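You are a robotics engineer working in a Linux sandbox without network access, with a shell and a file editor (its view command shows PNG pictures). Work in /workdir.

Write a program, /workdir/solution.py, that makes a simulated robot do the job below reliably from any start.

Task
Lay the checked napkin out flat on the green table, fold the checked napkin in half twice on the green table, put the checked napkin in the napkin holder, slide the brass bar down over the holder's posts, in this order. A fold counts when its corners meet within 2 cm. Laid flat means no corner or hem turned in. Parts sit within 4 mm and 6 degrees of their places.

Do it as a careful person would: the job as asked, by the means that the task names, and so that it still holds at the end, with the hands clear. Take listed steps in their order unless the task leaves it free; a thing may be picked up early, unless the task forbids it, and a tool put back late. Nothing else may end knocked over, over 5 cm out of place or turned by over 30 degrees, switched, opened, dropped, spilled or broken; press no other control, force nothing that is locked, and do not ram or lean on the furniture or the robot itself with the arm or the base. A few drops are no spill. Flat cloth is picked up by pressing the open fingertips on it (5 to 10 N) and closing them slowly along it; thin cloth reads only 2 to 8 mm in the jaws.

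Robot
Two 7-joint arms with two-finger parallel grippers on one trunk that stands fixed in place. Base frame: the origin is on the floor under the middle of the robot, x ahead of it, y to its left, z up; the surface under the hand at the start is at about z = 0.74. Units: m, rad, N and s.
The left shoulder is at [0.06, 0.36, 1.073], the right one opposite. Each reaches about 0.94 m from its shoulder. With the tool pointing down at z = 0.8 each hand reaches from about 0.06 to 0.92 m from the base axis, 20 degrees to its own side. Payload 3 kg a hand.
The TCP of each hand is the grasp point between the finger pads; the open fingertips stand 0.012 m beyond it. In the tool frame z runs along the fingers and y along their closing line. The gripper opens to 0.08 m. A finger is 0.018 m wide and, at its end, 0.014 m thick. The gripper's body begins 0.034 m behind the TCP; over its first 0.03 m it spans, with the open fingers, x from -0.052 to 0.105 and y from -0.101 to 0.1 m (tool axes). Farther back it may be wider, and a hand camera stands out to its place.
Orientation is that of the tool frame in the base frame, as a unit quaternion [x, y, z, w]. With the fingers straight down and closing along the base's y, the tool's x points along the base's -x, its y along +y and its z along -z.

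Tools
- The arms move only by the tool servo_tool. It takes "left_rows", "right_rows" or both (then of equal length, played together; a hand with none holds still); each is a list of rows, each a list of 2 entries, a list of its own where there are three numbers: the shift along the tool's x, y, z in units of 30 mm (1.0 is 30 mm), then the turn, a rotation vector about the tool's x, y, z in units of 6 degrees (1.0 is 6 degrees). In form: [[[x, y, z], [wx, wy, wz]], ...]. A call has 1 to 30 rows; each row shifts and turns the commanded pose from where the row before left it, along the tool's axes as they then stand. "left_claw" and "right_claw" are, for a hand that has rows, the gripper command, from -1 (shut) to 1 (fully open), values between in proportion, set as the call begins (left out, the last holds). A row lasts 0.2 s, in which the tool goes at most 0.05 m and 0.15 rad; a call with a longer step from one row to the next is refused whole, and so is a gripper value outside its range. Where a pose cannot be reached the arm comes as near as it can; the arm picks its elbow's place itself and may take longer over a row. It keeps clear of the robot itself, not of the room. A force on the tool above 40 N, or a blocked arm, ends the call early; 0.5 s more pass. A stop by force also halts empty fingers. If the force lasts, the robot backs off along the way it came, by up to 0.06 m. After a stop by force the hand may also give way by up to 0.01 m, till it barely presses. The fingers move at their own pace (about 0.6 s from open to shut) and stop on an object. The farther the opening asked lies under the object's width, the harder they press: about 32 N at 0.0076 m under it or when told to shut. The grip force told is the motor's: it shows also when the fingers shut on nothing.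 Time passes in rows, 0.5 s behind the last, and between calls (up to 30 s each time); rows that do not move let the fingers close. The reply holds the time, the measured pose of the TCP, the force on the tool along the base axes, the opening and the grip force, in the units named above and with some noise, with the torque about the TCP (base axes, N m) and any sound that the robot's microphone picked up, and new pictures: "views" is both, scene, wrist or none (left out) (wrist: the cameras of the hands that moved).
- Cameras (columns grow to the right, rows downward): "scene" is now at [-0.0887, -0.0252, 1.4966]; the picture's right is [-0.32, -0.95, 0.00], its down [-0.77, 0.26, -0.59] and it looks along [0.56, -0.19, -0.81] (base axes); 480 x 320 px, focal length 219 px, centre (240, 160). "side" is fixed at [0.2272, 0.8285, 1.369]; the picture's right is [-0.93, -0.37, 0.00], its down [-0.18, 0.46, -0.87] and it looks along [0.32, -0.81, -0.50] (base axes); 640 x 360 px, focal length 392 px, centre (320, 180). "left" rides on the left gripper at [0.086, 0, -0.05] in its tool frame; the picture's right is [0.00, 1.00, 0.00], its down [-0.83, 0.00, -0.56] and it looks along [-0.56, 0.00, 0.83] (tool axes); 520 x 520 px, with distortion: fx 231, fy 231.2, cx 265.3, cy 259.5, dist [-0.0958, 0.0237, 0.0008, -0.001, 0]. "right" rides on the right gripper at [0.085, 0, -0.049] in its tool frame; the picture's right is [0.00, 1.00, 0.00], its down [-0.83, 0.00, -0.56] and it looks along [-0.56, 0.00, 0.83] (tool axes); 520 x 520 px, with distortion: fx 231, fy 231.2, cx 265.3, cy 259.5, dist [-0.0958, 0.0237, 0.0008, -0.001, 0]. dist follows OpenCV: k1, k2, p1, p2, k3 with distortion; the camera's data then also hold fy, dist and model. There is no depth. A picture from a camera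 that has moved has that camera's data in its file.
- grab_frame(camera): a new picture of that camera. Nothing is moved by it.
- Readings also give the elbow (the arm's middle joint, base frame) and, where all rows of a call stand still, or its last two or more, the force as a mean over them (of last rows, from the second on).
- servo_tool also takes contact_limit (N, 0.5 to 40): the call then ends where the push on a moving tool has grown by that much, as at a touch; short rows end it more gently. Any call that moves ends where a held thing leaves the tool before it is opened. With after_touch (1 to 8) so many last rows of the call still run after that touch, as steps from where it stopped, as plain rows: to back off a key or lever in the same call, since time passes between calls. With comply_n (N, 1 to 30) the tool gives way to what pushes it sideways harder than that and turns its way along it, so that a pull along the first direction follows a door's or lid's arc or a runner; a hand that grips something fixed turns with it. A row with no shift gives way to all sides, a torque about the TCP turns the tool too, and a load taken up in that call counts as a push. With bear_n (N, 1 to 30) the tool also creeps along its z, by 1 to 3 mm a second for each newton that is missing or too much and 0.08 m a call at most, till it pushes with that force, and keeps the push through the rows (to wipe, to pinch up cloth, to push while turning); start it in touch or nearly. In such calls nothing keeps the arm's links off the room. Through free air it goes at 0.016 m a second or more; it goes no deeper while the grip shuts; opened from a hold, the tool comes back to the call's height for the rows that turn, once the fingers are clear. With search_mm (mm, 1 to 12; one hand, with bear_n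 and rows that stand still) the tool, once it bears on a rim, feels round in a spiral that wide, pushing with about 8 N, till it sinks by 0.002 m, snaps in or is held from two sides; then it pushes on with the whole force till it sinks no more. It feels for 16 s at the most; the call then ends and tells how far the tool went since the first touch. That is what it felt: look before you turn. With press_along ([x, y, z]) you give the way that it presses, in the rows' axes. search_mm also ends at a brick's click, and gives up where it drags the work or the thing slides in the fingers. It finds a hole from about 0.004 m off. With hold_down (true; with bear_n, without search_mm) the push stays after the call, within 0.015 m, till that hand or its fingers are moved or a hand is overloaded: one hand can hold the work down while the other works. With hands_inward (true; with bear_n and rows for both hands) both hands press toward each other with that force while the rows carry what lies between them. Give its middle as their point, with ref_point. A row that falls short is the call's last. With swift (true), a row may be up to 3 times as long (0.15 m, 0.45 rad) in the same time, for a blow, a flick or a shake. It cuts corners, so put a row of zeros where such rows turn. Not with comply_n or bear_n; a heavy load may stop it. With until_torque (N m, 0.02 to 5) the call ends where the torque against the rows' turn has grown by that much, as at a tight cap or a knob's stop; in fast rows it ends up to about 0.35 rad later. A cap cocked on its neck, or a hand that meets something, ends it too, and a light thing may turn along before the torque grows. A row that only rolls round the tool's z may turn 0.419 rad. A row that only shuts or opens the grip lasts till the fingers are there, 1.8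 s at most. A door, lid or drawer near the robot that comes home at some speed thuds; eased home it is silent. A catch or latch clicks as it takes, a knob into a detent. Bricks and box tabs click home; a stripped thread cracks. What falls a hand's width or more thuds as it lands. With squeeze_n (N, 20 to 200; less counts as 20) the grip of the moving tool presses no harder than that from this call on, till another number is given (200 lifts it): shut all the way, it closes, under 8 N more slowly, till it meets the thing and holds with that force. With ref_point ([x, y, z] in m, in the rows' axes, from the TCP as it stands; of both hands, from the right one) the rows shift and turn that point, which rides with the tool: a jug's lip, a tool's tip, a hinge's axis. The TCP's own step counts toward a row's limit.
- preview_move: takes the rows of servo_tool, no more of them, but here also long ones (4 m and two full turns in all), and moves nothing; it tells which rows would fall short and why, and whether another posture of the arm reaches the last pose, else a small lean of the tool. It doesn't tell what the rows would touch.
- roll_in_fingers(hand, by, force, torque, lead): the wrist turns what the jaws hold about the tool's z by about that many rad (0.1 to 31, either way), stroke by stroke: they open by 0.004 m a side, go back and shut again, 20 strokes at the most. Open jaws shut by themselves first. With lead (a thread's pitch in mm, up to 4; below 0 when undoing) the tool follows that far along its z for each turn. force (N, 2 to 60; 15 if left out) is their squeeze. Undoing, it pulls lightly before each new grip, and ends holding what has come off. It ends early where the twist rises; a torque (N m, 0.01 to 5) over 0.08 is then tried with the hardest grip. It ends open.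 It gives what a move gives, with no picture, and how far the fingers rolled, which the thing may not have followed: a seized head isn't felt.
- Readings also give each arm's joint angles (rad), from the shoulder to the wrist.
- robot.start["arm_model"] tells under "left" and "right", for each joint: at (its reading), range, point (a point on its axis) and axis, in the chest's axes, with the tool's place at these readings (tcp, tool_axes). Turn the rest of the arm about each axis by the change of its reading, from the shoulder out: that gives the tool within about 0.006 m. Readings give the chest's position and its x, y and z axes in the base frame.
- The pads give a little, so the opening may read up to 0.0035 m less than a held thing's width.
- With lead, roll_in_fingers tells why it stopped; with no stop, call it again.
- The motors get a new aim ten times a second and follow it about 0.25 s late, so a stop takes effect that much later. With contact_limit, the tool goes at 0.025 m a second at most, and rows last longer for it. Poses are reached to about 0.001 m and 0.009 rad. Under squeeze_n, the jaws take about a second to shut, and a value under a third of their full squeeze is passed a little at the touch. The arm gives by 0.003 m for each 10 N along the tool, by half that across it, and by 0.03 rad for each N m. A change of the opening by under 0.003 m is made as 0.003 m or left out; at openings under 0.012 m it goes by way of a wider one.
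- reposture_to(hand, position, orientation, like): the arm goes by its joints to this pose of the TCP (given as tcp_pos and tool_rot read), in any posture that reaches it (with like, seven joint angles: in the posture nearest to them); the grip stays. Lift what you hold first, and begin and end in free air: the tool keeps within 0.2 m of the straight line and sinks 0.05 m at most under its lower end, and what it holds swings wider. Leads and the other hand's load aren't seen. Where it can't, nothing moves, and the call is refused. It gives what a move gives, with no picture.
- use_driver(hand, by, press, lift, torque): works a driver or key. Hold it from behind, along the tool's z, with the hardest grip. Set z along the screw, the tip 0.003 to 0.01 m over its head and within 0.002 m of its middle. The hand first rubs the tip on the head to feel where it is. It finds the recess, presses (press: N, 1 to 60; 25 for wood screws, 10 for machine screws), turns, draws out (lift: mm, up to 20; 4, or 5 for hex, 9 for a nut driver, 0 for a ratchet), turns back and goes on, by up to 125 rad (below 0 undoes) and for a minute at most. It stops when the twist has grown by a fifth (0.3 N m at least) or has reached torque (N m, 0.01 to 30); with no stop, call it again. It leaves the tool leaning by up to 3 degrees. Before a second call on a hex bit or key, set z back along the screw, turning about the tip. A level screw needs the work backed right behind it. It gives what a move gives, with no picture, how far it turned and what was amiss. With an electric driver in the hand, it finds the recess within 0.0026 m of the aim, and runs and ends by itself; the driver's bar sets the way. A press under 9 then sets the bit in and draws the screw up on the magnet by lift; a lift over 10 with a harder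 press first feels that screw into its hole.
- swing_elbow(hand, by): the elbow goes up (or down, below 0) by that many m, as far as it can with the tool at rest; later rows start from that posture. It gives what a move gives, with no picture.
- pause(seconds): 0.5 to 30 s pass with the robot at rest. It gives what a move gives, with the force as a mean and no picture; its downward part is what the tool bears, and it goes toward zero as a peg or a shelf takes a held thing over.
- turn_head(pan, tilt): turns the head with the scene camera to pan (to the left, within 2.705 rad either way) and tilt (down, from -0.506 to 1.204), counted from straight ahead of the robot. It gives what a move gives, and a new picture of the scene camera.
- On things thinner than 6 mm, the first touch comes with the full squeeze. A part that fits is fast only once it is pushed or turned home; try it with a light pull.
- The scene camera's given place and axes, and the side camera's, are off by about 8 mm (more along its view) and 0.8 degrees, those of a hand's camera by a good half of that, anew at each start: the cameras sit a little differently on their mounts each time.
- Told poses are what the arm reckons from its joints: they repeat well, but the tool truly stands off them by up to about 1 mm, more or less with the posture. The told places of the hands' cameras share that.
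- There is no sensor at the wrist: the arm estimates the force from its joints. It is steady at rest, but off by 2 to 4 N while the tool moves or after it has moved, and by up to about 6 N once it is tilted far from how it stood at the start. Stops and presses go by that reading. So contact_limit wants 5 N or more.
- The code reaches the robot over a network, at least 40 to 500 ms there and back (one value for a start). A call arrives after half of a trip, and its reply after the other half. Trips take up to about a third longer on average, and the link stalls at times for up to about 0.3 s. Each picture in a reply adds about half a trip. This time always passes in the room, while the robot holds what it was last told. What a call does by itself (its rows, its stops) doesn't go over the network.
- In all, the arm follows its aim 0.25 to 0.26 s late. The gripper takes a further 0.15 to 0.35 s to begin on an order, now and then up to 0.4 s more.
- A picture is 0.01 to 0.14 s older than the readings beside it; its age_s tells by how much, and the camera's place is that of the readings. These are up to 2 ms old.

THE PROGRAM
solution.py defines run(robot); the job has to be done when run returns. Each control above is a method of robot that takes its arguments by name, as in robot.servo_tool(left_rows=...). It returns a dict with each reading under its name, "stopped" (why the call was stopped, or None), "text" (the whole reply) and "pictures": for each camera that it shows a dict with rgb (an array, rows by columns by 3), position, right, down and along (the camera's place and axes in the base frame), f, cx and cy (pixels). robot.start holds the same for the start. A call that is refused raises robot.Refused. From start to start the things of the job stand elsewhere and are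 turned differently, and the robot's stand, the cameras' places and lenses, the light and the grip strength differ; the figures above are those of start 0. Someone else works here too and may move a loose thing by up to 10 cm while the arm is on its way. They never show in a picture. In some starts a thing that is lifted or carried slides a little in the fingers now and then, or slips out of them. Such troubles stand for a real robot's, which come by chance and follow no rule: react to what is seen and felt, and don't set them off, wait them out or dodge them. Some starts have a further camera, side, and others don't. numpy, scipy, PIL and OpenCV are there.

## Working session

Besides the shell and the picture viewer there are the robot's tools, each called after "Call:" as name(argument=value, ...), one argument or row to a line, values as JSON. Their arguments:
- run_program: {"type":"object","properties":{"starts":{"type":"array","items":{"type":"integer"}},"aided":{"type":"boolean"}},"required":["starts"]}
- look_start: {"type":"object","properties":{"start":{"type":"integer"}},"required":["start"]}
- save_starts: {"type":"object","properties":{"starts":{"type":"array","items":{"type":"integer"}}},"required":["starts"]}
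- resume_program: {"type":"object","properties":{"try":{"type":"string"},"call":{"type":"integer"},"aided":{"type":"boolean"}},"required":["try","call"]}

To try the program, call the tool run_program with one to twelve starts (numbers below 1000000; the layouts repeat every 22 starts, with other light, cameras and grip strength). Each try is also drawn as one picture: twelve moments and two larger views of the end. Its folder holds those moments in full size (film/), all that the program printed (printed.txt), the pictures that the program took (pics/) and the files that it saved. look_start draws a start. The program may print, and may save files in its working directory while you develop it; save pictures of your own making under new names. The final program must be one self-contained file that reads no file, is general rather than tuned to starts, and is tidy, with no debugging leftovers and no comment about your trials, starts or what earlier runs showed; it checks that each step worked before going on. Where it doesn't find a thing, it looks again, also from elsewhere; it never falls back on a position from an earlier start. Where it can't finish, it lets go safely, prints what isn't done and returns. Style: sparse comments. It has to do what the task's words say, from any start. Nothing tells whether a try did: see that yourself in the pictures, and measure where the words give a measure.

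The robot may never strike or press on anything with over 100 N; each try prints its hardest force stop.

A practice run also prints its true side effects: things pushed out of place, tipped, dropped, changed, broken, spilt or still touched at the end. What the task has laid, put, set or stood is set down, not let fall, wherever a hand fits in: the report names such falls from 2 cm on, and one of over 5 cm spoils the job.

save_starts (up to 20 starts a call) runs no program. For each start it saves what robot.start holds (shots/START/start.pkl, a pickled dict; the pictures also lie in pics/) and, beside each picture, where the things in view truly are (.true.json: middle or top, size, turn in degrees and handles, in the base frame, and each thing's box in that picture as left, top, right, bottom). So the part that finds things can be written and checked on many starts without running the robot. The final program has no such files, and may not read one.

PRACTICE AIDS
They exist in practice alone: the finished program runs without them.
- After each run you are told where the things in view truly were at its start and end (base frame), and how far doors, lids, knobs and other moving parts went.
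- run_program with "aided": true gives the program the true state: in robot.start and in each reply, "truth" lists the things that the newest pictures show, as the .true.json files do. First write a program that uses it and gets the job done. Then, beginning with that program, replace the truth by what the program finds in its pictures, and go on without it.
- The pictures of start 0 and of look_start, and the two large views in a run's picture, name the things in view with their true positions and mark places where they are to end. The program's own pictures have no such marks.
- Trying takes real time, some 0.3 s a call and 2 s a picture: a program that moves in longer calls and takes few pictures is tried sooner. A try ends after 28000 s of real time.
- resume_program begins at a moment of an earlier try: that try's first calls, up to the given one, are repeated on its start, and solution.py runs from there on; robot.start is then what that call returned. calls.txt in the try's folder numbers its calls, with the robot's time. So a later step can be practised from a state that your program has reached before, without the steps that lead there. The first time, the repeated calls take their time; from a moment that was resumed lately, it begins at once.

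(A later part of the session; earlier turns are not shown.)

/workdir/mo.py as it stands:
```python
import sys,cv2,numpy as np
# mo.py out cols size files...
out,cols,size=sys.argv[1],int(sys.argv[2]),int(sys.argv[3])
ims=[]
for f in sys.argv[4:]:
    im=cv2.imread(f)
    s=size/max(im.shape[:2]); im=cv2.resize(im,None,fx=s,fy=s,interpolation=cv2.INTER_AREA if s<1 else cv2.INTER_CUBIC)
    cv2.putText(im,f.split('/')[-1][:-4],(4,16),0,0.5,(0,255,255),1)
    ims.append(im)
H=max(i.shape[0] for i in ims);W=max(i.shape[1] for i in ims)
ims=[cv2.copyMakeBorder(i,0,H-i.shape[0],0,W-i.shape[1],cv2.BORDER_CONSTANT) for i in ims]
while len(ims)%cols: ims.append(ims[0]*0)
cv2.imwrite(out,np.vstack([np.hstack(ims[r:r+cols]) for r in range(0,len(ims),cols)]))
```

```bash
cd /workdir; grep -v "^up \|^taut\|span\|as much" runs/026_start2/log.txt | cut -c1-200; tail -5 runs/026_start2/printed.txt; python3 mo.py v/a.png 4 420 runs/026_start2/d0*.png
```

```text
CAL 0.99100107 [-0.001  0.005 -0.   ]
track [ 0.293 -0.353] 0.44
     K call 7 real 10 [[0.591, -0.186, 0.741], [0.367, -0.32, 0.741], [0.538, -0.601, 0.741], [0.782, -0.441, 0.741]] 0.91 top 0.756 
flat? [0.288 0.325 0.302 0.322] [0.439 0.437] 0.934380165289256
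   GAPS {}
=== LAY 1 -1
bear t559 | l [ 0.416 -0.315  0.756] Fz7.0 g0.0598 0.1 q3,7=0.1,0.2 | r [ 0.561 -0.557  0.755] Fz6.7 g0.0595 0.1 q3,7=0.1,-2.6
shut t564 | l [ 0.416 -0.315  0.756] Fz8.3 g0.0024 6.1 q3,7=0.1,0.2 | r [ 0.561 -0.557  0.755] Fz8.3 g0.0024 7.7 q3,7=0.1,-2.6
lift t566 | l [ 0.416 -0.315  0.782] Fz1.2 g0.0024 5.9 q3,7=0.2,0.2 | r [ 0.561 -0.556  0.783] Fz1.6 g0.0024 6.8 q3,7=0.2,-2.6
ok True
hang t573 | l [ 0.304 -0.371  1.054] Fz2.0 g0.0024 5.7 q3,7=0.3,0.3 | r [ 0.448 -0.621  1.056] Fz1.0 g0.0024 7.2 q3,7=0.0,-2.8
ok True
laid t579 | l [ 0.682 -0.15   0.762] Fz2.4 g0.0024 5.9 q3,7=0.3,-0.3 | r [ 0.826 -0.398  0.758] Fz-0.1 g0.0024 6.3 q3,7=0.1,-2.1
   !! 22 servo_tool 584.0 right hand out of reach, approached as far as the arm can: row 3 (row 3: the arm is stretched; short by 0.008 m and 0.0 rad)
     K call 25 real 77 [[0.451, -0.243, 0.741], [0.656, -0.151, 0.753], [0.818, -0.43, 0.744], [0.601, -0.536, 0.752]] 0.81 top 0.757 
flat? [0.253 0.33  0.276 0.329] [0.426 0.418] 0.840702479338843
   GAPS {}
=== LAY 1 1
no grips {'left': None, 'right': (array([ 0.627, -0.497]), Rotation.from_matrix(array([[ 0.43 , -0.896, -0.107],
                            [-0.87 , -0.443,  0.217],
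                            [-0.242,  0.   , -0.97 ]])))} [ 0.456 -0.24 ] [ 0.602 -0.536]
     K call 27 real 79 [[0.451, -0.243, 0.741], [0.656, -0.151, 0.753], [0.818, -0.43, 0.744], [0.601, -0.536, 0.752]] 0.81 top 0.757 
flat? [0.253 0.329 0.278 0.33 ] [0.427 0.419] 0.8387603305785124
   GAPS {}
   !! 31 servo_tool 603.3 right hand out of reach, approached as far as the arm can: row 11 (row 11: the arm is stretched; short by 0.003 m and 0.0 rad)
drawn t603 | l [0.411 0.079 1.01 ] Fz1.4 g0.0801 0.0 q3,7=0.5,-1.2 | r [ 0.846 -0.219  0.754] Fz4.8 g0.0801 0.0 q3,7=-0.1,-0.4
   !! 33 servo_tool 606.9 right hand out of reach, approached as far as the arm can: row 7 (row 7: the arm is stretched; short by 0.02 m and 0.07 rad)
REPOSTURE right False
     K call 34 real 97 [[0.529, -0.223, 0.741], [0.757, -0.1, 0.759], [0.907, -0.374, 0.743], [0.704, -0.495, 0.753]] 0.85 top 0.759 
flat? [0.286 0.323 0.278 0.319] [0.426 0.429] 0.8722520661157024
   GAPS {}
mid [ 0.656 -0.147] [ 0.821 -0.423] [[ 0.617 -0.359]
 [ 0.643 -0.162]
 [ 0.832 -0.237]
 [ 0.805 -0.434]]
=== FOLD True
bear t617 | l [ 0.666 -0.162  0.756] Fz6.5 g0.0598 0.1 q3,7=0.3,-0.2 | r [ 0.812 -0.409  0.755] Fz5.9 g0.0598 0.1 q3,7=0.1,-2.3
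shut t624 | l [ 0.666 -0.163  0.756] Fz8.0 g0.0024 4.3 q3,7=0.3,-0.2 | r [ 0.812 -0.409  0.755] Fz7.9 g0.0021 14.4 q3,7=0.2,-2.3
lift t625 | l [ 0.666 -0.162  0.783] Fz2.1 g0.0024 4.6 q3,7=0.3,-0.2 | r [ 0.812 -0.409  0.781] Fz0.9 g0.0021 13.6 q3,7=0.2,-2.2
hang t627 | l [ 0.658 -0.185  0.924] Fz3.4 g0.0024 4.3 q3,7=0.3,-0.2 | r [ 0.801 -0.433  0.924] Fz0.6 g0.0021 13.5 q3,7=0.2,-2.2
   GAPS {(1, 0): [20.0, -10.0], (3, 2): [-55.0, 9.0]}
laid t633 | l [ 0.485 -0.284  0.764] Fz2.4 g0.0024 3.9 q3,7=0.2,0.1 | r [ 0.629 -0.534  0.764] Fz2.2 g0.0021 14.3 q3,7=0.1,-2.5
     K call 56 real 162 [[0.587, -0.206, 0.741], [0.61, -0.179, 0.741], [0.794, -0.457, 0.741], [0.701, -0.513, 0.741]] 0.57 top 0.757 
flat? [0.176 0.337 0.19  0.328] [0.38  0.379] 0.5812809917355372
   GAPS {(1, 0): [33.0, -12.0]}
press t658 | l [0.413 0.28  1.01 ] Fz2.3 g0.0798 0.0 q3,7=0.1,-1.6 | r [ 0.559 -0.406  0.754] Fz7.6 g0.0794 0.1 q3,7=-0.0,-0.6
turned t663 | l [0.412 0.28  1.01 ] Fz2.1 g0.0798 0.0 q3,7=0.1,-1.6 | r [ 0.543 -0.246  0.754] Fz8.3 g0.0794 0.0 q3,7=-0.3,0.9
     K call 68 real 192 [[0.703, -0.189, 0.741], [0.742, -0.212, 0.741], [0.538, -0.477, 0.741], [0.48, -0.428, 0.741]] 0.52 top 0.774 
flat? [0.28  0.198 0.328 0.152] [0.358 0.34 ] 0.5258057851239669
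   GAPS {(1, 0): [22.0, 39.0], (3, 2): [-26.0, -71.0]}
HOLDER left [ 0.522 -0.25 ] 17
=== FOLD True
bear t685 | l [ 0.519 -0.248  0.756] Fz13.6 g0.0598 0.1 q3,7=0.1,0.5 | r [ 0.643 -0.346  0.756] Fz17.1 g0.0595 0.1 q3,7=-0.0,-2.7
shut t692 | l [ 0.519 -0.25   0.756] Fz17.2 g0.0021 18.0 q3,7=0.1,0.5 | r [ 0.644 -0.346  0.756] Fz17.7 g0.0053 7.1 q3,7=-0.0,-2.7
lift t694 | l [ 0.518 -0.248  0.777] Fz2.5 g0.0021 16.6 q3,7=0.1,0.5 | r [ 0.642 -0.346  0.777] Fz1.3 g0.0021 42.3 q3,7=-0.0,-2.7
hang t697 | l [ 0.657 -0.187  0.924] Fz2.2 g0.0021 17.4 q3,7=0.3,-0.2 | r [ 0.736 -0.321  0.924] Fz1.2 g0.0021 43.6 q3,7=-0.1,-2.2
   GAPS {(1, 0): [34.0, 89.0], (2, 0): [7.0, 68.0], (2, 1): [-27.0, -20.0], (3, 0): [7.0, -77.0]}
laid t703 | l [ 0.486 -0.284  0.763] Fz3.5 g0.0024 17.5 q3,7=0.2,0.1 | r [ 0.563 -0.42   0.766] Fz6.2 g0.0024 43.3 q3,7=-0.1,-2.6
     K call 93 real 277 [[0.625, -0.285, 0.741], [0.684, -0.376, 0.741], [0.678, -0.346, 0.741], [0.606, -0.193, 0.741]] 0.33 top 0.775 
flat? [0.027 0.281 0.15  0.259] [0.269 0.286] 0.34714876033057845
   GAPS {(2, 0): [15.0, 79.0], (2, 1): [10.0, -29.0], (3, 0): [30.0, -89.0]}
HOLDER left [ 0.552 -0.173] 17
=== STOW True [array([ 0.552, -0.173]), array([ 0.549, -0.424])]
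bear t734 | l [ 0.553 -0.169  0.765] Fz14.2 g0.05 0.4 q3,7=0.4,-0.8 | r [ 0.549 -0.428  0.755] Fz12.0 g0.0493 0.1 q3,7=-0.1,-2.4
shut t741 | l [ 0.568 -0.169  0.765] Fz13.1 g0.0 31.2 q3,7=0.4,-0.8 | r [ 0.569 -0.426  0.755] Fz11.3 g0.0021 43.4 q3,7=-0.1,-2.4
lift t743 | l [ 0.569 -0.167  0.79 ] Fz2.6 g0.0 31.1 q3,7=0.4,-0.8 | r [ 0.567 -0.425  0.78 ] Fz0.2 g0.0021 42.6 q3,7=-0.1,-2.3
```

View /workdir/v/a.png

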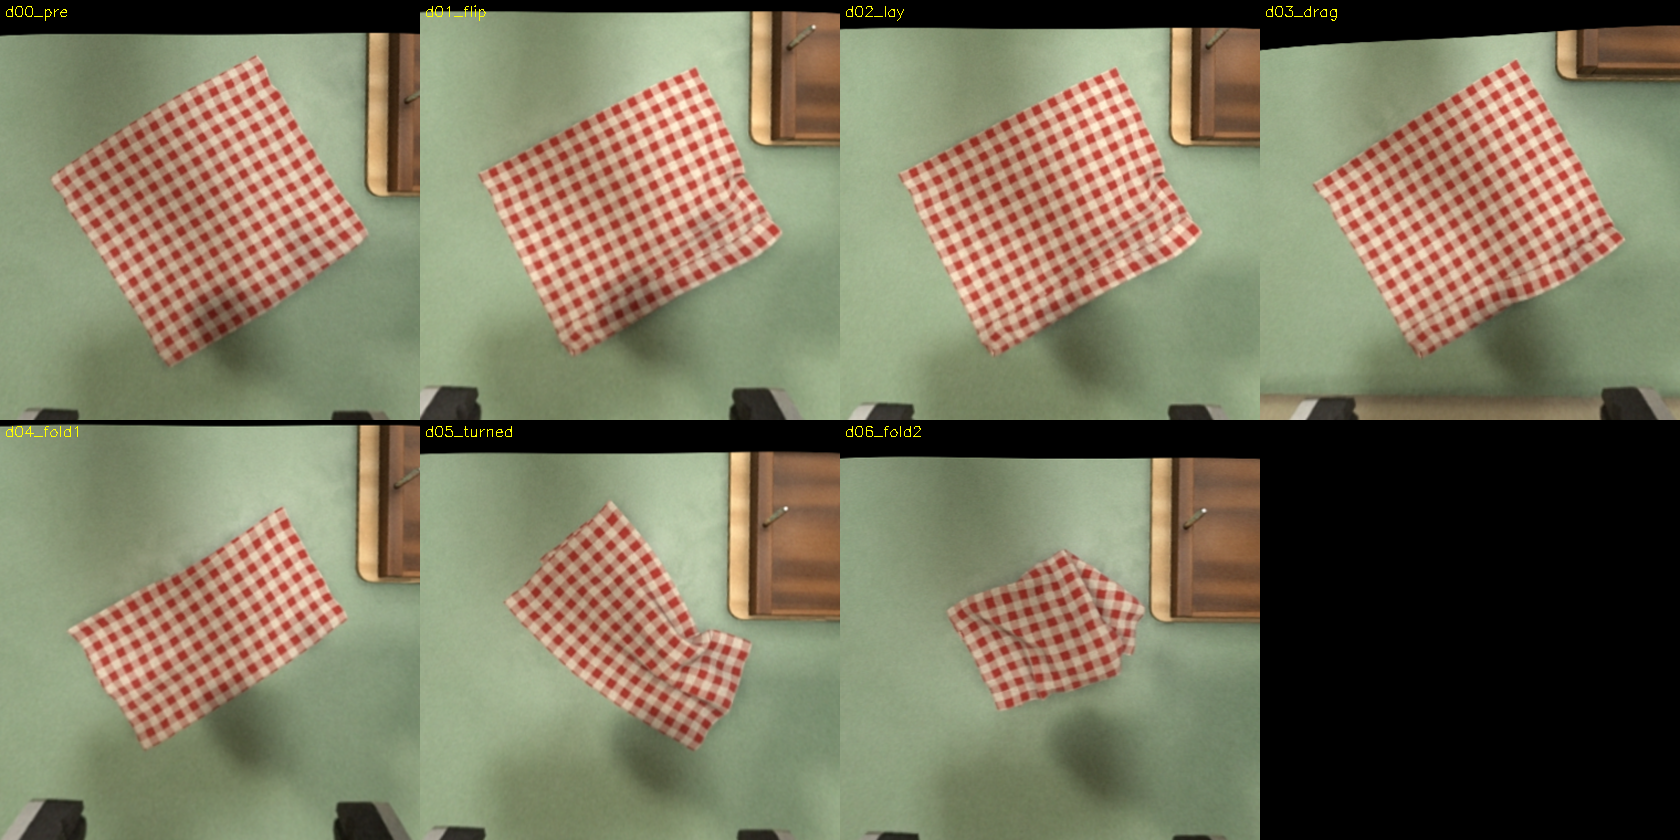

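```bash
cd /workdir && cat mk.sh && wc -l src/*.py && cat src/base.py src/vis.py
```

```text
cd /workdir; cat src/base.py src/vis.py src/shape.py src/hands.py src/xlib.py src/job.py $(for n in "$@"; do echo src/$n.py; done) > solution.py; python3 -m py_compile solution.py; date
  150 src/base.py
   25 src/bench.py
   21 src/e1.py
   38 src/e10.py
   31 src/e11.py
   22 src/e12.py
   20 src/e13.py
   41 src/e14.py
   51 src/e15.py
   90 src/e16.py
    6 src/e17.py
   27 src/e2.py
   44 src/e3.py
   36 src/e4.py
    2 src/e5.py
   11 src/e6.py
   24 src/e7.py
   15 src/e8.py
   11 src/e9.py
   43 src/hands.py
  470 src/job.py
  104 src/shape.py
  110 src/vis.py
   46 src/xlib.py
 1438 total
import numpy as np
import cv2
from scipy import ndimage, optimize
from scipy.spatial.transform import Rotation as Rot

HANDS = ("left", "right")
SHOULDER = {"left": np.array([0.06, 0.36]), "right": np.array([0.06, -0.36])}
WRIST_MIDDLE = {"left": -45.0, "right": 45.0}
DOWN = Rot.from_quat([0, 1, 0, 0])
UP = np.array([0, 0, 1.0])


def unit(v):
    return np.asarray(v, float) / max(np.linalg.norm(v), 1e-9)


def norm(v):
    return float(np.linalg.norm(v))


def heading(v):
    return float(np.degrees(np.arctan2(v[1], v[0])))


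def towards(degrees):
    return np.array([np.cos(np.radians(degrees)), np.sin(np.radians(degrees))])


def wrap(degrees, period=360):
    return (degrees + period / 2) % period - period / 2


def xyz(xy, z):
    return np.array([xy[0], xy[1], z], float)


def tool(yaw=0.0, lean=(0, 0)):
    """Fingers down and turned by yaw, then their tips leant along the level vector lean (degrees)."""
    return Rot.from_rotvec([lean[1], -lean[0], 0], degrees=True) * Rot.from_euler("z", yaw, degrees=True) * DOWN


def yaw_lean(rot):
    z = rot.apply(UP)
    lean = unit(z[:2]) * np.degrees(np.arccos(np.clip(-z[2], -1, 1)))
    upright = Rot.from_rotvec([-lean[1], lean[0], 0], degrees=True) * rot
    return heading(-upright.apply([1, 0, 0])), lean


def wrist_yaw(hand, xy, yaw):
    """The value of yaw, modulo 360, that lies within the last joint's travel at this place."""
    middle = heading(xy[:2] - SHOULDER[hand]) + WRIST_MIDDLE[hand]
    return middle + wrap(yaw - middle)


class Bot:
    def __init__(self, robot):
        self.robot = robot
        self.s = dict(robot.start)
        self.mount = {hand: np.zeros(3) for hand in HANDS}

    def call(self, name, **args):
        reply = getattr(self.robot, name)(**args)
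        self.s.update(reply)
        return reply

    def pos(self, hand):
        return np.array(self.s[hand + "_tcp_pos"], float)

    def rot(self, hand):
        return Rot.from_quat(self.s[hand + "_tool_rot"])

    def gap(self, hand):
        return self.s[hand + "_finger_gap"]

    def force(self, hand):
        return np.array(self.s[hand + "_contact_force"], float)

    def rows(self, hand, poses, scale=1):
        p, r = self.pos(hand), self.rot(hand)
        rows = []
        for q, s in poses:
            shift, turn = r.inv().apply(q - p), (r.inv() * s).as_rotvec()
            shift *= min(1, 0.0495 * scale / max(norm(shift), 1e-9))
            turn *= min(1, 0.148 * scale / max(norm(turn), 1e-9))
            rows.append([(shift / 0.03).tolist(), (turn / np.radians(6)).tolist()])
            p, r = p + r.apply(shift), r * Rot.from_rotvec(turn)
        return rows

    def paths(self, goals, step, turn):
        """Poses, equally many for each hand, through its list of (position, rotation), where None keeps what was."""
        legs = {}
        for hand, way in goals.items():
            p, r = self.pos(hand), self.rot(hand)
            legs[hand] = []
            for q, s in way if isinstance(way, list) else [way]:
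                q, s = p if q is None else np.array(q, float), r if s is None else s
                (yaw0, lean0), (yaw1, lean1) = yaw_lean(r), yaw_lean(s)
                spin = wrist_yaw(hand, q, yaw1) - wrist_yaw(hand, p, yaw0)
                legs[hand].append((np.r_[p, yaw0, lean0], np.r_[q - p, spin, lean1 - lean0]))
                p, r = q, s
        paths = {hand: [] for hand in goals}
        for leg in zip(*legs.values()):
            n = int(np.ceil(max(max(norm(d[:3]) / step, norm(d[3:]) / turn, 1) for _, d in leg)))
            for hand, (a, d) in zip(goals, leg):
                paths[hand] += [(v[:3], tool(v[3], v[4:])) for v in a + np.outer(np.arange(1, n + 1) / n, d)]
        return paths

    def move(self, goals, step=0.045, turn=8.0, **args):
        """Tells whether all hands arrived."""
        paths = self.paths(goals, step, turn)
        for i in range(0, max(map(len, paths.values())), 30):
            reply = self.call("servo_tool", **{h + "_rows": self.rows(h, p[i:i + 30]) for h, p in paths.items()}, **args)
            if reply["stopped"] or any(norm(self.pos(h) - p[i:i + 30][-1][0]) > 0.015 for h, p in paths.items()):
                return False
        return True

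    def can(self, goals):
        """Tells, without moving, whether all hands would arrive."""
        rows = {hand + "_rows": self.rows(hand, path[:30], 20) for hand, path in self.paths(goals, 0.15, 30).items()}
        try:
            reply = self.robot.preview_move(**rows)
        except self.robot.Refused:
            return False
        if "fall short" in reply["text"]: log('   PREVIEW', reply["text"][:200])
        return "fall short" not in reply["text"]

    def reposture(self, hand, p, rot):
        """Goes to this pose by the joints, with the elbow up."""
        out, sense = heading(p[:2] - SHOULDER[hand]), 1 if hand == "right" else -1
        like = np.radians([sense * out, 0, 0, 115, 0, 65, sense * (out - wrist_yaw(hand, p, yaw_lean(rot)[0]))])
        try:
            self.call("reposture_to", hand=hand, position=list(p), orientation=rot.as_quat().tolist(), like=like.tolist())
        except self.robot.Refused:
            return False
        return True

    def still(self, hands, n=1, **args):
        return self.call("servo_tool", **{h + "_rows": [[[0, 0, 0], [0, 0, 0]]] * n for h in hands}, **args)

    def view(self, camera):
        pic = self.call("grab_frame", camera=camera)["pictures"][camera]
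        if camera in HANDS:
            view = View(pic, self.pos(camera), self.rot(camera), self.gap(camera))
            view.p += self.rot(camera).apply(self.mount[camera])
            return view
        return View(pic)


def claws(hands, opening):
    return {hand + "_claw": float(np.clip(opening / 0.04 - 1, -1, 1)) for hand in hands}


class View:
    """A picture with its camera's place; 'blind' marks the pixels that the own gripper hides."""

    def __init__(self, pic, tcp=None, rot=None, gap=0.08):
        self.rgb = np.ascontiguousarray(pic["rgb"])
        self.p = np.array(pic["position"], float)
        self.R = Rot.from_matrix(np.array([pic["right"], pic["down"], pic["along"]], float).T).as_matrix()
        self.K = np.array([[pic["f"], 0, pic["cx"]], [0, pic.get("fy", pic["f"]), pic["cy"]], [0, 0, 1.0]])
        self.dist = np.array(pic.get("dist", np.zeros(5)), float)
        self.blind = np.zeros(self.rgb.shape[:2], np.uint8)
        if tcp is not None:
            g = gap / 2
            parts = [[(x, s * y, z) for x in (-0.016, 0.016) for y, z in shape] for s in (-1, 1) for shape in (
                [(g - 0.008, 0.018), (g + 0.02, 0.018), (g - 0.008, -0.02), (g + 0.028, -0.02)],
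                [(g - 0.002, -0.01), (g + 0.026, -0.005), (g + 0.005, -0.05), (g + 0.05, -0.05)])]
            for part in parts:
                uv = self.project(tcp + rot.apply(part))[0]
                cv2.fillConvexPoly(self.blind, cv2.convexHull(uv.round().astype(np.int32)), 1)
            self.blind[int(self.project(tcp + rot.apply([0.02, 0, -0.025]))[0][1]):] = 1

    def project(self, points):
        c = (np.asarray(points) - self.p) @ self.R
        z = np.maximum(c[..., 2], 1e-4)
        x, y = c[..., 0] / z, c[..., 1] / z
        r2 = np.minimum(x * x + y * y, 4.0)
        k1, k2, p1, p2, k3 = self.dist
        k = 1 + r2 * (k1 + r2 * (k2 + r2 * k3))
        u = x * k + 2 * p1 * x * y + p2 * (r2 + 2 * x * x)
        v = y * k + 2 * p2 * x * y + p1 * (r2 + 2 * y * y)
        uv = np.stack([self.K[0, 0] * u + self.K[0, 2], self.K[1, 1] * v + self.K[1, 2]], -1)
        return np.clip(uv, -2000, 2000), (c[..., 2] > 0.005) & (r2 < 4.0)

    def rays(self, uv):
        xy = cv2.undistortPointsIter(np.reshape(uv, (-1, 1, 2)).astype(float), self.K, self.dist, None, None,
                                     (cv2.TERM_CRITERIA_COUNT, 20, 0))[:, 0]
        d = np.c_[xy, np.ones(len(xy))] @ self.R.T
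        return d / np.linalg.norm(d, axis=1, keepdims=True)

    def sample(self, points):
        uv, ahead = self.project(points)
        uv = uv.astype(np.float32)
        rgb = cv2.remap(self.rgb.astype(np.float32), uv, None, cv2.INTER_LINEAR)
        blind = cv2.remap(self.blind, uv, None, cv2.INTER_NEAREST, borderMode=cv2.BORDER_CONSTANT, borderValue=1)
        return rgb, ahead & (blind == 0)


class Grid:
    """A level raster; rows run along x and columns along y."""

    def __init__(self, centre, size, res):
        self.res = res
        self.shape = tuple(int(s / res) for s in np.broadcast_to(size, 2))
        self.origin = np.array(centre[:2], float) - res * (np.array(self.shape) - 1) / 2
        self.xy = self.origin + res * np.stack(np.indices(self.shape), -1)

    def at(self, z):
        return np.dstack([self.xy, np.full(self.shape, z)])

    def world(self, col_row):
        return self.origin + self.res * np.asarray(col_row, float)[..., ::-1]

    def pixel(self, xy):
        return ((np.asarray(xy)[..., :2] - self.origin) / self.res)[..., ::-1]


def disc(radius):
    return cv2.getStructuringElement(cv2.MORPH_ELLIPSE, (2 * int(radius) + 1,) * 2)


def grow(mask, radius):
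    return cv2.dilate(mask.astype(np.uint8), disc(radius)) > 0


def shrink(mask, radius):
    return cv2.erode(mask.astype(np.uint8), disc(radius)) > 0


def hues(rgb):
    rgb = np.asarray(rgb, np.float32) + 3
    return np.log(rgb[..., 0] / rgb[..., 1]), np.log(rgb[..., 2] / rgb[..., 1])


def table_hue(view):
    red, blue = hues(cv2.blur(view.rgb, (5, 5)))
    green = (red < -0.06) & (blue < -0.02) & (view.blind == 0) & (view.rgb[..., 1] > 30)
    if green.sum() < 500:
        return -0.18, -0.25
    return np.median(red[green]), np.median(blue[green])


def cloth_mask(view, grid, z):
    """The napkin's silhouette on a level raster, and the cells of the raster that the view covers."""
    rgb, seen = view.sample(grid.at(z))
    red0, blue0 = table_hue(view)
    red, blue = hues(cv2.GaussianBlur(rgb, (0, 0), 0.0008 / grid.res))
    red, blue = red - red0, blue - blue0
    checks = seen & (red > 0.65) & (blue > 0.1 - 0.2 * red) & (rgb[..., 0] > 30)
    checks = grow(shrink(checks, 0.002 / grid.res + 0.5), 0.002 / grid.res + 0.5)
    wood = cv2.blur(blue, (5, 5)) < -0.12 - 0.1 * red
    near = grow(checks, 0.03 / grid.res)
    body = shrink(grow(checks, 0.02 / grid.res), 0.02 / grid.res)
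    mask = seen & near & ((red > 0.14) | (body & (rgb[..., 0] > 245))) & (body | ~wood)
    mask = shrink(grow(shrink(mask, 1), 4), 3)
    labels, n = ndimage.label(mask)
    if not (checks & mask).any():
        return np.zeros_like(mask), seen
    best = np.argmax(np.bincount(labels[checks & mask]))
    return ndimage.binary_fill_holes(labels == best), seen
```

```bash
cd /workdir && cat src/shape.py src/hands.py
```

```text
SIDE = 0.33
BITE = 0.06


class Outline:
    """The napkin's silhouette as a closed line (anticlockwise, 2 mm steps), with the run of its checks."""

    def __init__(self, view, centre, z, size=(0.7, 0.9)):
        self.grid = grid = Grid(centre, size, 0.0015)
        self.mask, seen = cloth_mask(view, grid, z)
        self.area = self.mask.sum() * grid.res ** 2
        self.found = self.area > 0.002
        if not self.found:
            return
        seen[[0, -1]] = seen[:, [0, -1]] = False
        self.whole = not (grow(self.mask, 2) & ~seen).any()
        self.centre = grid.xy[self.mask].mean(0)
        self.rgb = view.sample(grid.at(z))[0]
        line = max(cv2.findContours(self.mask.astype(np.uint8), cv2.RETR_EXTERNAL, cv2.CHAIN_APPROX_NONE)[0], key=len)
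        line = ndimage.gaussian_filter1d(grid.world(line[:, 0]), 1.0, axis=0, mode="wrap")
        if cross(line, np.roll(line, -1, 0)).sum() < 0:
            line = line[::-1]
        line = np.vstack([line, line[:1]])
        run = np.r_[0, np.cumsum(np.linalg.norm(np.diff(line, axis=0), axis=1))]
        self.line = np.stack([np.interp(np.arange(0, run[-1], 0.002), run, c) for c in line.T], 1)
        self.depth = (ndimage.distance_transform_edt(self.mask) - ndimage.distance_transform_edt(~self.mask)) * grid.res
        self.stripes = np.sqrt(np.maximum(hues(self.rgb)[0] - table_hue(view)[0] - 0.15, 0))
        xx, xy, yy = (ndimage.gaussian_filter(self.stripes, 2, order=order) for order in ((2, 0), (1, 1), (0, 2)))
        weave = (xx - yy + 2j * xy) ** 2 * (self.depth > 0.007)
        self.weave = ndimage.gaussian_filter(weave, 7) / (ndimage.gaussian_filter(np.abs(weave), 7) + 1e-12)

    def read(self, image, xy):
        col, row = np.moveaxis(self.grid.pixel(xy), -1, 0)
        return ndimage.map_coordinates(image, [np.atleast_1d(row), np.atleast_1d(col)], order=1)

    def askew(self, xy, direction):
        """The angle between a direction and the checks at these places, in degrees."""
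        return abs(wrap(np.degrees(np.angle(self.read(self.weave, xy).mean())) / 4 - heading(direction), 90))

    def tips(self):
        """The convex vertices; 'score' tells how much each looks like one of the napkin's own corners."""
        line, n = self.line, len(self.line)
        back, ahead = np.roll(line, 11, 0) - line, np.roll(line, -11, 0) - line
        angle = np.degrees(np.arctan2(cross(ahead, back), (ahead * back).sum(1))) % 360
        tips = []
        for i in np.flatnonzero((angle <= ndimage.minimum_filter1d(angle, 19, mode="wrap")) & (angle < 158)):
            arms = [line[(i + s * np.arange(3, 19)) % n] for s in (1, -1)]
            (p, a, bend_a), (q, b, bend_b) = fit_line(arms[0]), fit_line(arms[1])
            opening = np.degrees(np.arctan2(cross(a, b), a @ b)) % 360
            at = p + a * cross(q - p, b) / cross(a, b) if 40 < opening < 140 else line[i]
            blunt = norm(at - line[i])
            at = at if blunt < 0.008 else line[i]
            inward = towards(heading(a) + opening / 2)
            skew = np.hypot(self.askew(at + 0.025 * a + 0.012 * inward, a), self.askew(at + 0.025 * b + 0.012 * inward, b))
            cost = ((opening - 90) / 20) ** 2 + (skew / 20) ** 2 + (blunt / 0.009) ** 2 + ((bend_a + bend_b) / 0.005) ** 2
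            tips.append(dict(at=at, index=i, ahead=a, back=b, inward=inward, opening=opening, score=np.exp(-cost)))
        return tips

    def hems(self, tips):
        """Pairs of tips with the cloth to the left of their chord, and the log odds that one whole hem joins them."""
        line, n, cells = self.line, len(self.line), self.grid.xy[self.mask]
        tangent = (np.roll(line, -6, 0) - np.roll(line, 6, 0)) @ [1, 1j]
        tangent /= np.abs(tangent) + 1e-9
        along_checks = (self.read(self.weave, line + 0.014 * np.c_[-tangent.imag, tangent.real]) / tangent ** 4).real
        bulk = [np.sum(np.linalg.norm(cells - tip["at"], axis=1) < 0.06) * self.grid.res ** 2 / (np.pi * 0.03 ** 2) for tip in tips]
        for a, bulk_a in zip(tips, bulk):
            for b, bulk_b in zip(tips, bulk):
                arc = (a["index"] + np.arange((b["index"] - a["index"]) % n)) % n
                along = unit(b["at"] - a["at"])
                if 0.19 < norm(b["at"] - a["at"]) < 0.42 and np.mean(cross(cells - a["at"], along) > 0) < 0.35:
                    bulge = max(cross(line[arc] - a["at"], along).max(), 0)
                    yield a, b, (1.1 + 1.7 * (a["score"] + b["score"]) - 1.45 * (bulk_a + bulk_b) - 19 * bulge
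                                 - 14 * abs(0.002 * len(arc) - SIDE) + 1.8 * along_checks[arc[8:-8]].mean())

    def bite(self, target, closing):
        """The place near the target where both open fingertips stand well on the cloth."""
        shifts = np.mgrid[-0.04:0.041:0.002, -0.04:0.041:0.002].reshape(2, -1).T
        cost = np.linalg.norm(shifts, axis=1)
        for side in (-1, 1):
            cost += 1.5 * np.maximum(0.008 - self.read(self.depth, target + shifts + side * (BITE / 2 + 0.005) * towards(closing)), 0)
        return target + shifts[cost.argmin()]

    def inside(self, start, way, depth):
        """The first place on a ray that lies this deep within the outline."""
        ray = start + np.outer(np.arange(0, 0.15, 0.001), way)
        return ray[np.argmax(self.read(self.depth, ray) >= depth)]

    def box(self):
        """The corners of the smallest rectangle round the outline, anticlockwise."""
        corners = cv2.boxPoints(cv2.minAreaRect((self.line * 1000).astype(np.float32))).astype(float) / 1000
        return corners if cross(corners[1] - corners[0], corners[2] - corners[1]) > 0 else corners[::-1]


def cross(a, b):
    return a[..., 0] * b[..., 1] - a[..., 1] * b[..., 0]


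def fit_line(points):
    middle = points.mean(0)
    along = np.linalg.svd(points - middle, full_matrices=False)[2][0]
    along = along if along @ (points[-1] - points[0]) > 0 else -along
    return middle, along, np.std(cross(points - middle, along))


def reach_lean(hand, p):
    """How far the fingers must lean outward (or, below 0, inward) for the wrist to stay within the arm's span."""
    r = norm(p[:2] - SHOULDER[hand])
    for degrees in sorted(range(-30, 51), key=abs):
        s, c = np.sin(np.radians(degrees)), np.cos(np.radians(degrees))
        if 0.245 < np.hypot(r - 0.207 * s - 0.088 * c, p[2] + 0.207 * c - 0.088 * s - 1.073) < 0.688:
            return degrees
    return None


def comfortable(hand, p, yaw):
    """The yaw nearest to this one that leaves the last joint some room at p."""
    middle = heading(p[:2] - SHOULDER[hand]) + WRIST_MIDDLE[hand]
    return middle + float(np.clip(wrap(yaw - middle), -138, 138))


def either_way(hand, p, closing):
    """Of the two yaws that close the jaws along this heading, the one that is easier on the wrist."""
    middle = heading(p[:2] - SHOULDER[hand]) + WRIST_MIDDLE[hand]
    return middle + wrap(closing - 90 - middle, 180)


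def stance(hand, p, yaw, partner=None):
    """The rotation at p with this yaw, leaning about the closing line for reach, and toward a partner hand's place."""
    out = unit(p[:2] - SHOULDER[hand])
    lean = reach_lean(hand, p)
    lean = 45 if lean is None else lean
    share = out @ towards(yaw)
    if abs(share) < 0.6 and lean:
        return tool(yaw, out * lean)
    lean = np.clip(lean / share, -45, 45) if lean else 0
    if partner is not None:
        sense = np.sign((partner[:2] - p[:2]) @ towards(yaw))
        lean = lean if sense * lean < 0 else sense * max(sense * lean, 14)
    return tool(yaw, towards(yaw) * lean)


def tip_at(xy, z, rot):
    """The TCP's place when the middle of the fingertips' lowest edge is at this place."""
    along, side = rot.apply(UP), rot.apply([1, 0, 0])
    return xyz(xy, z) - 0.012 * along + UP * 0.009 * abs(side[2])
```

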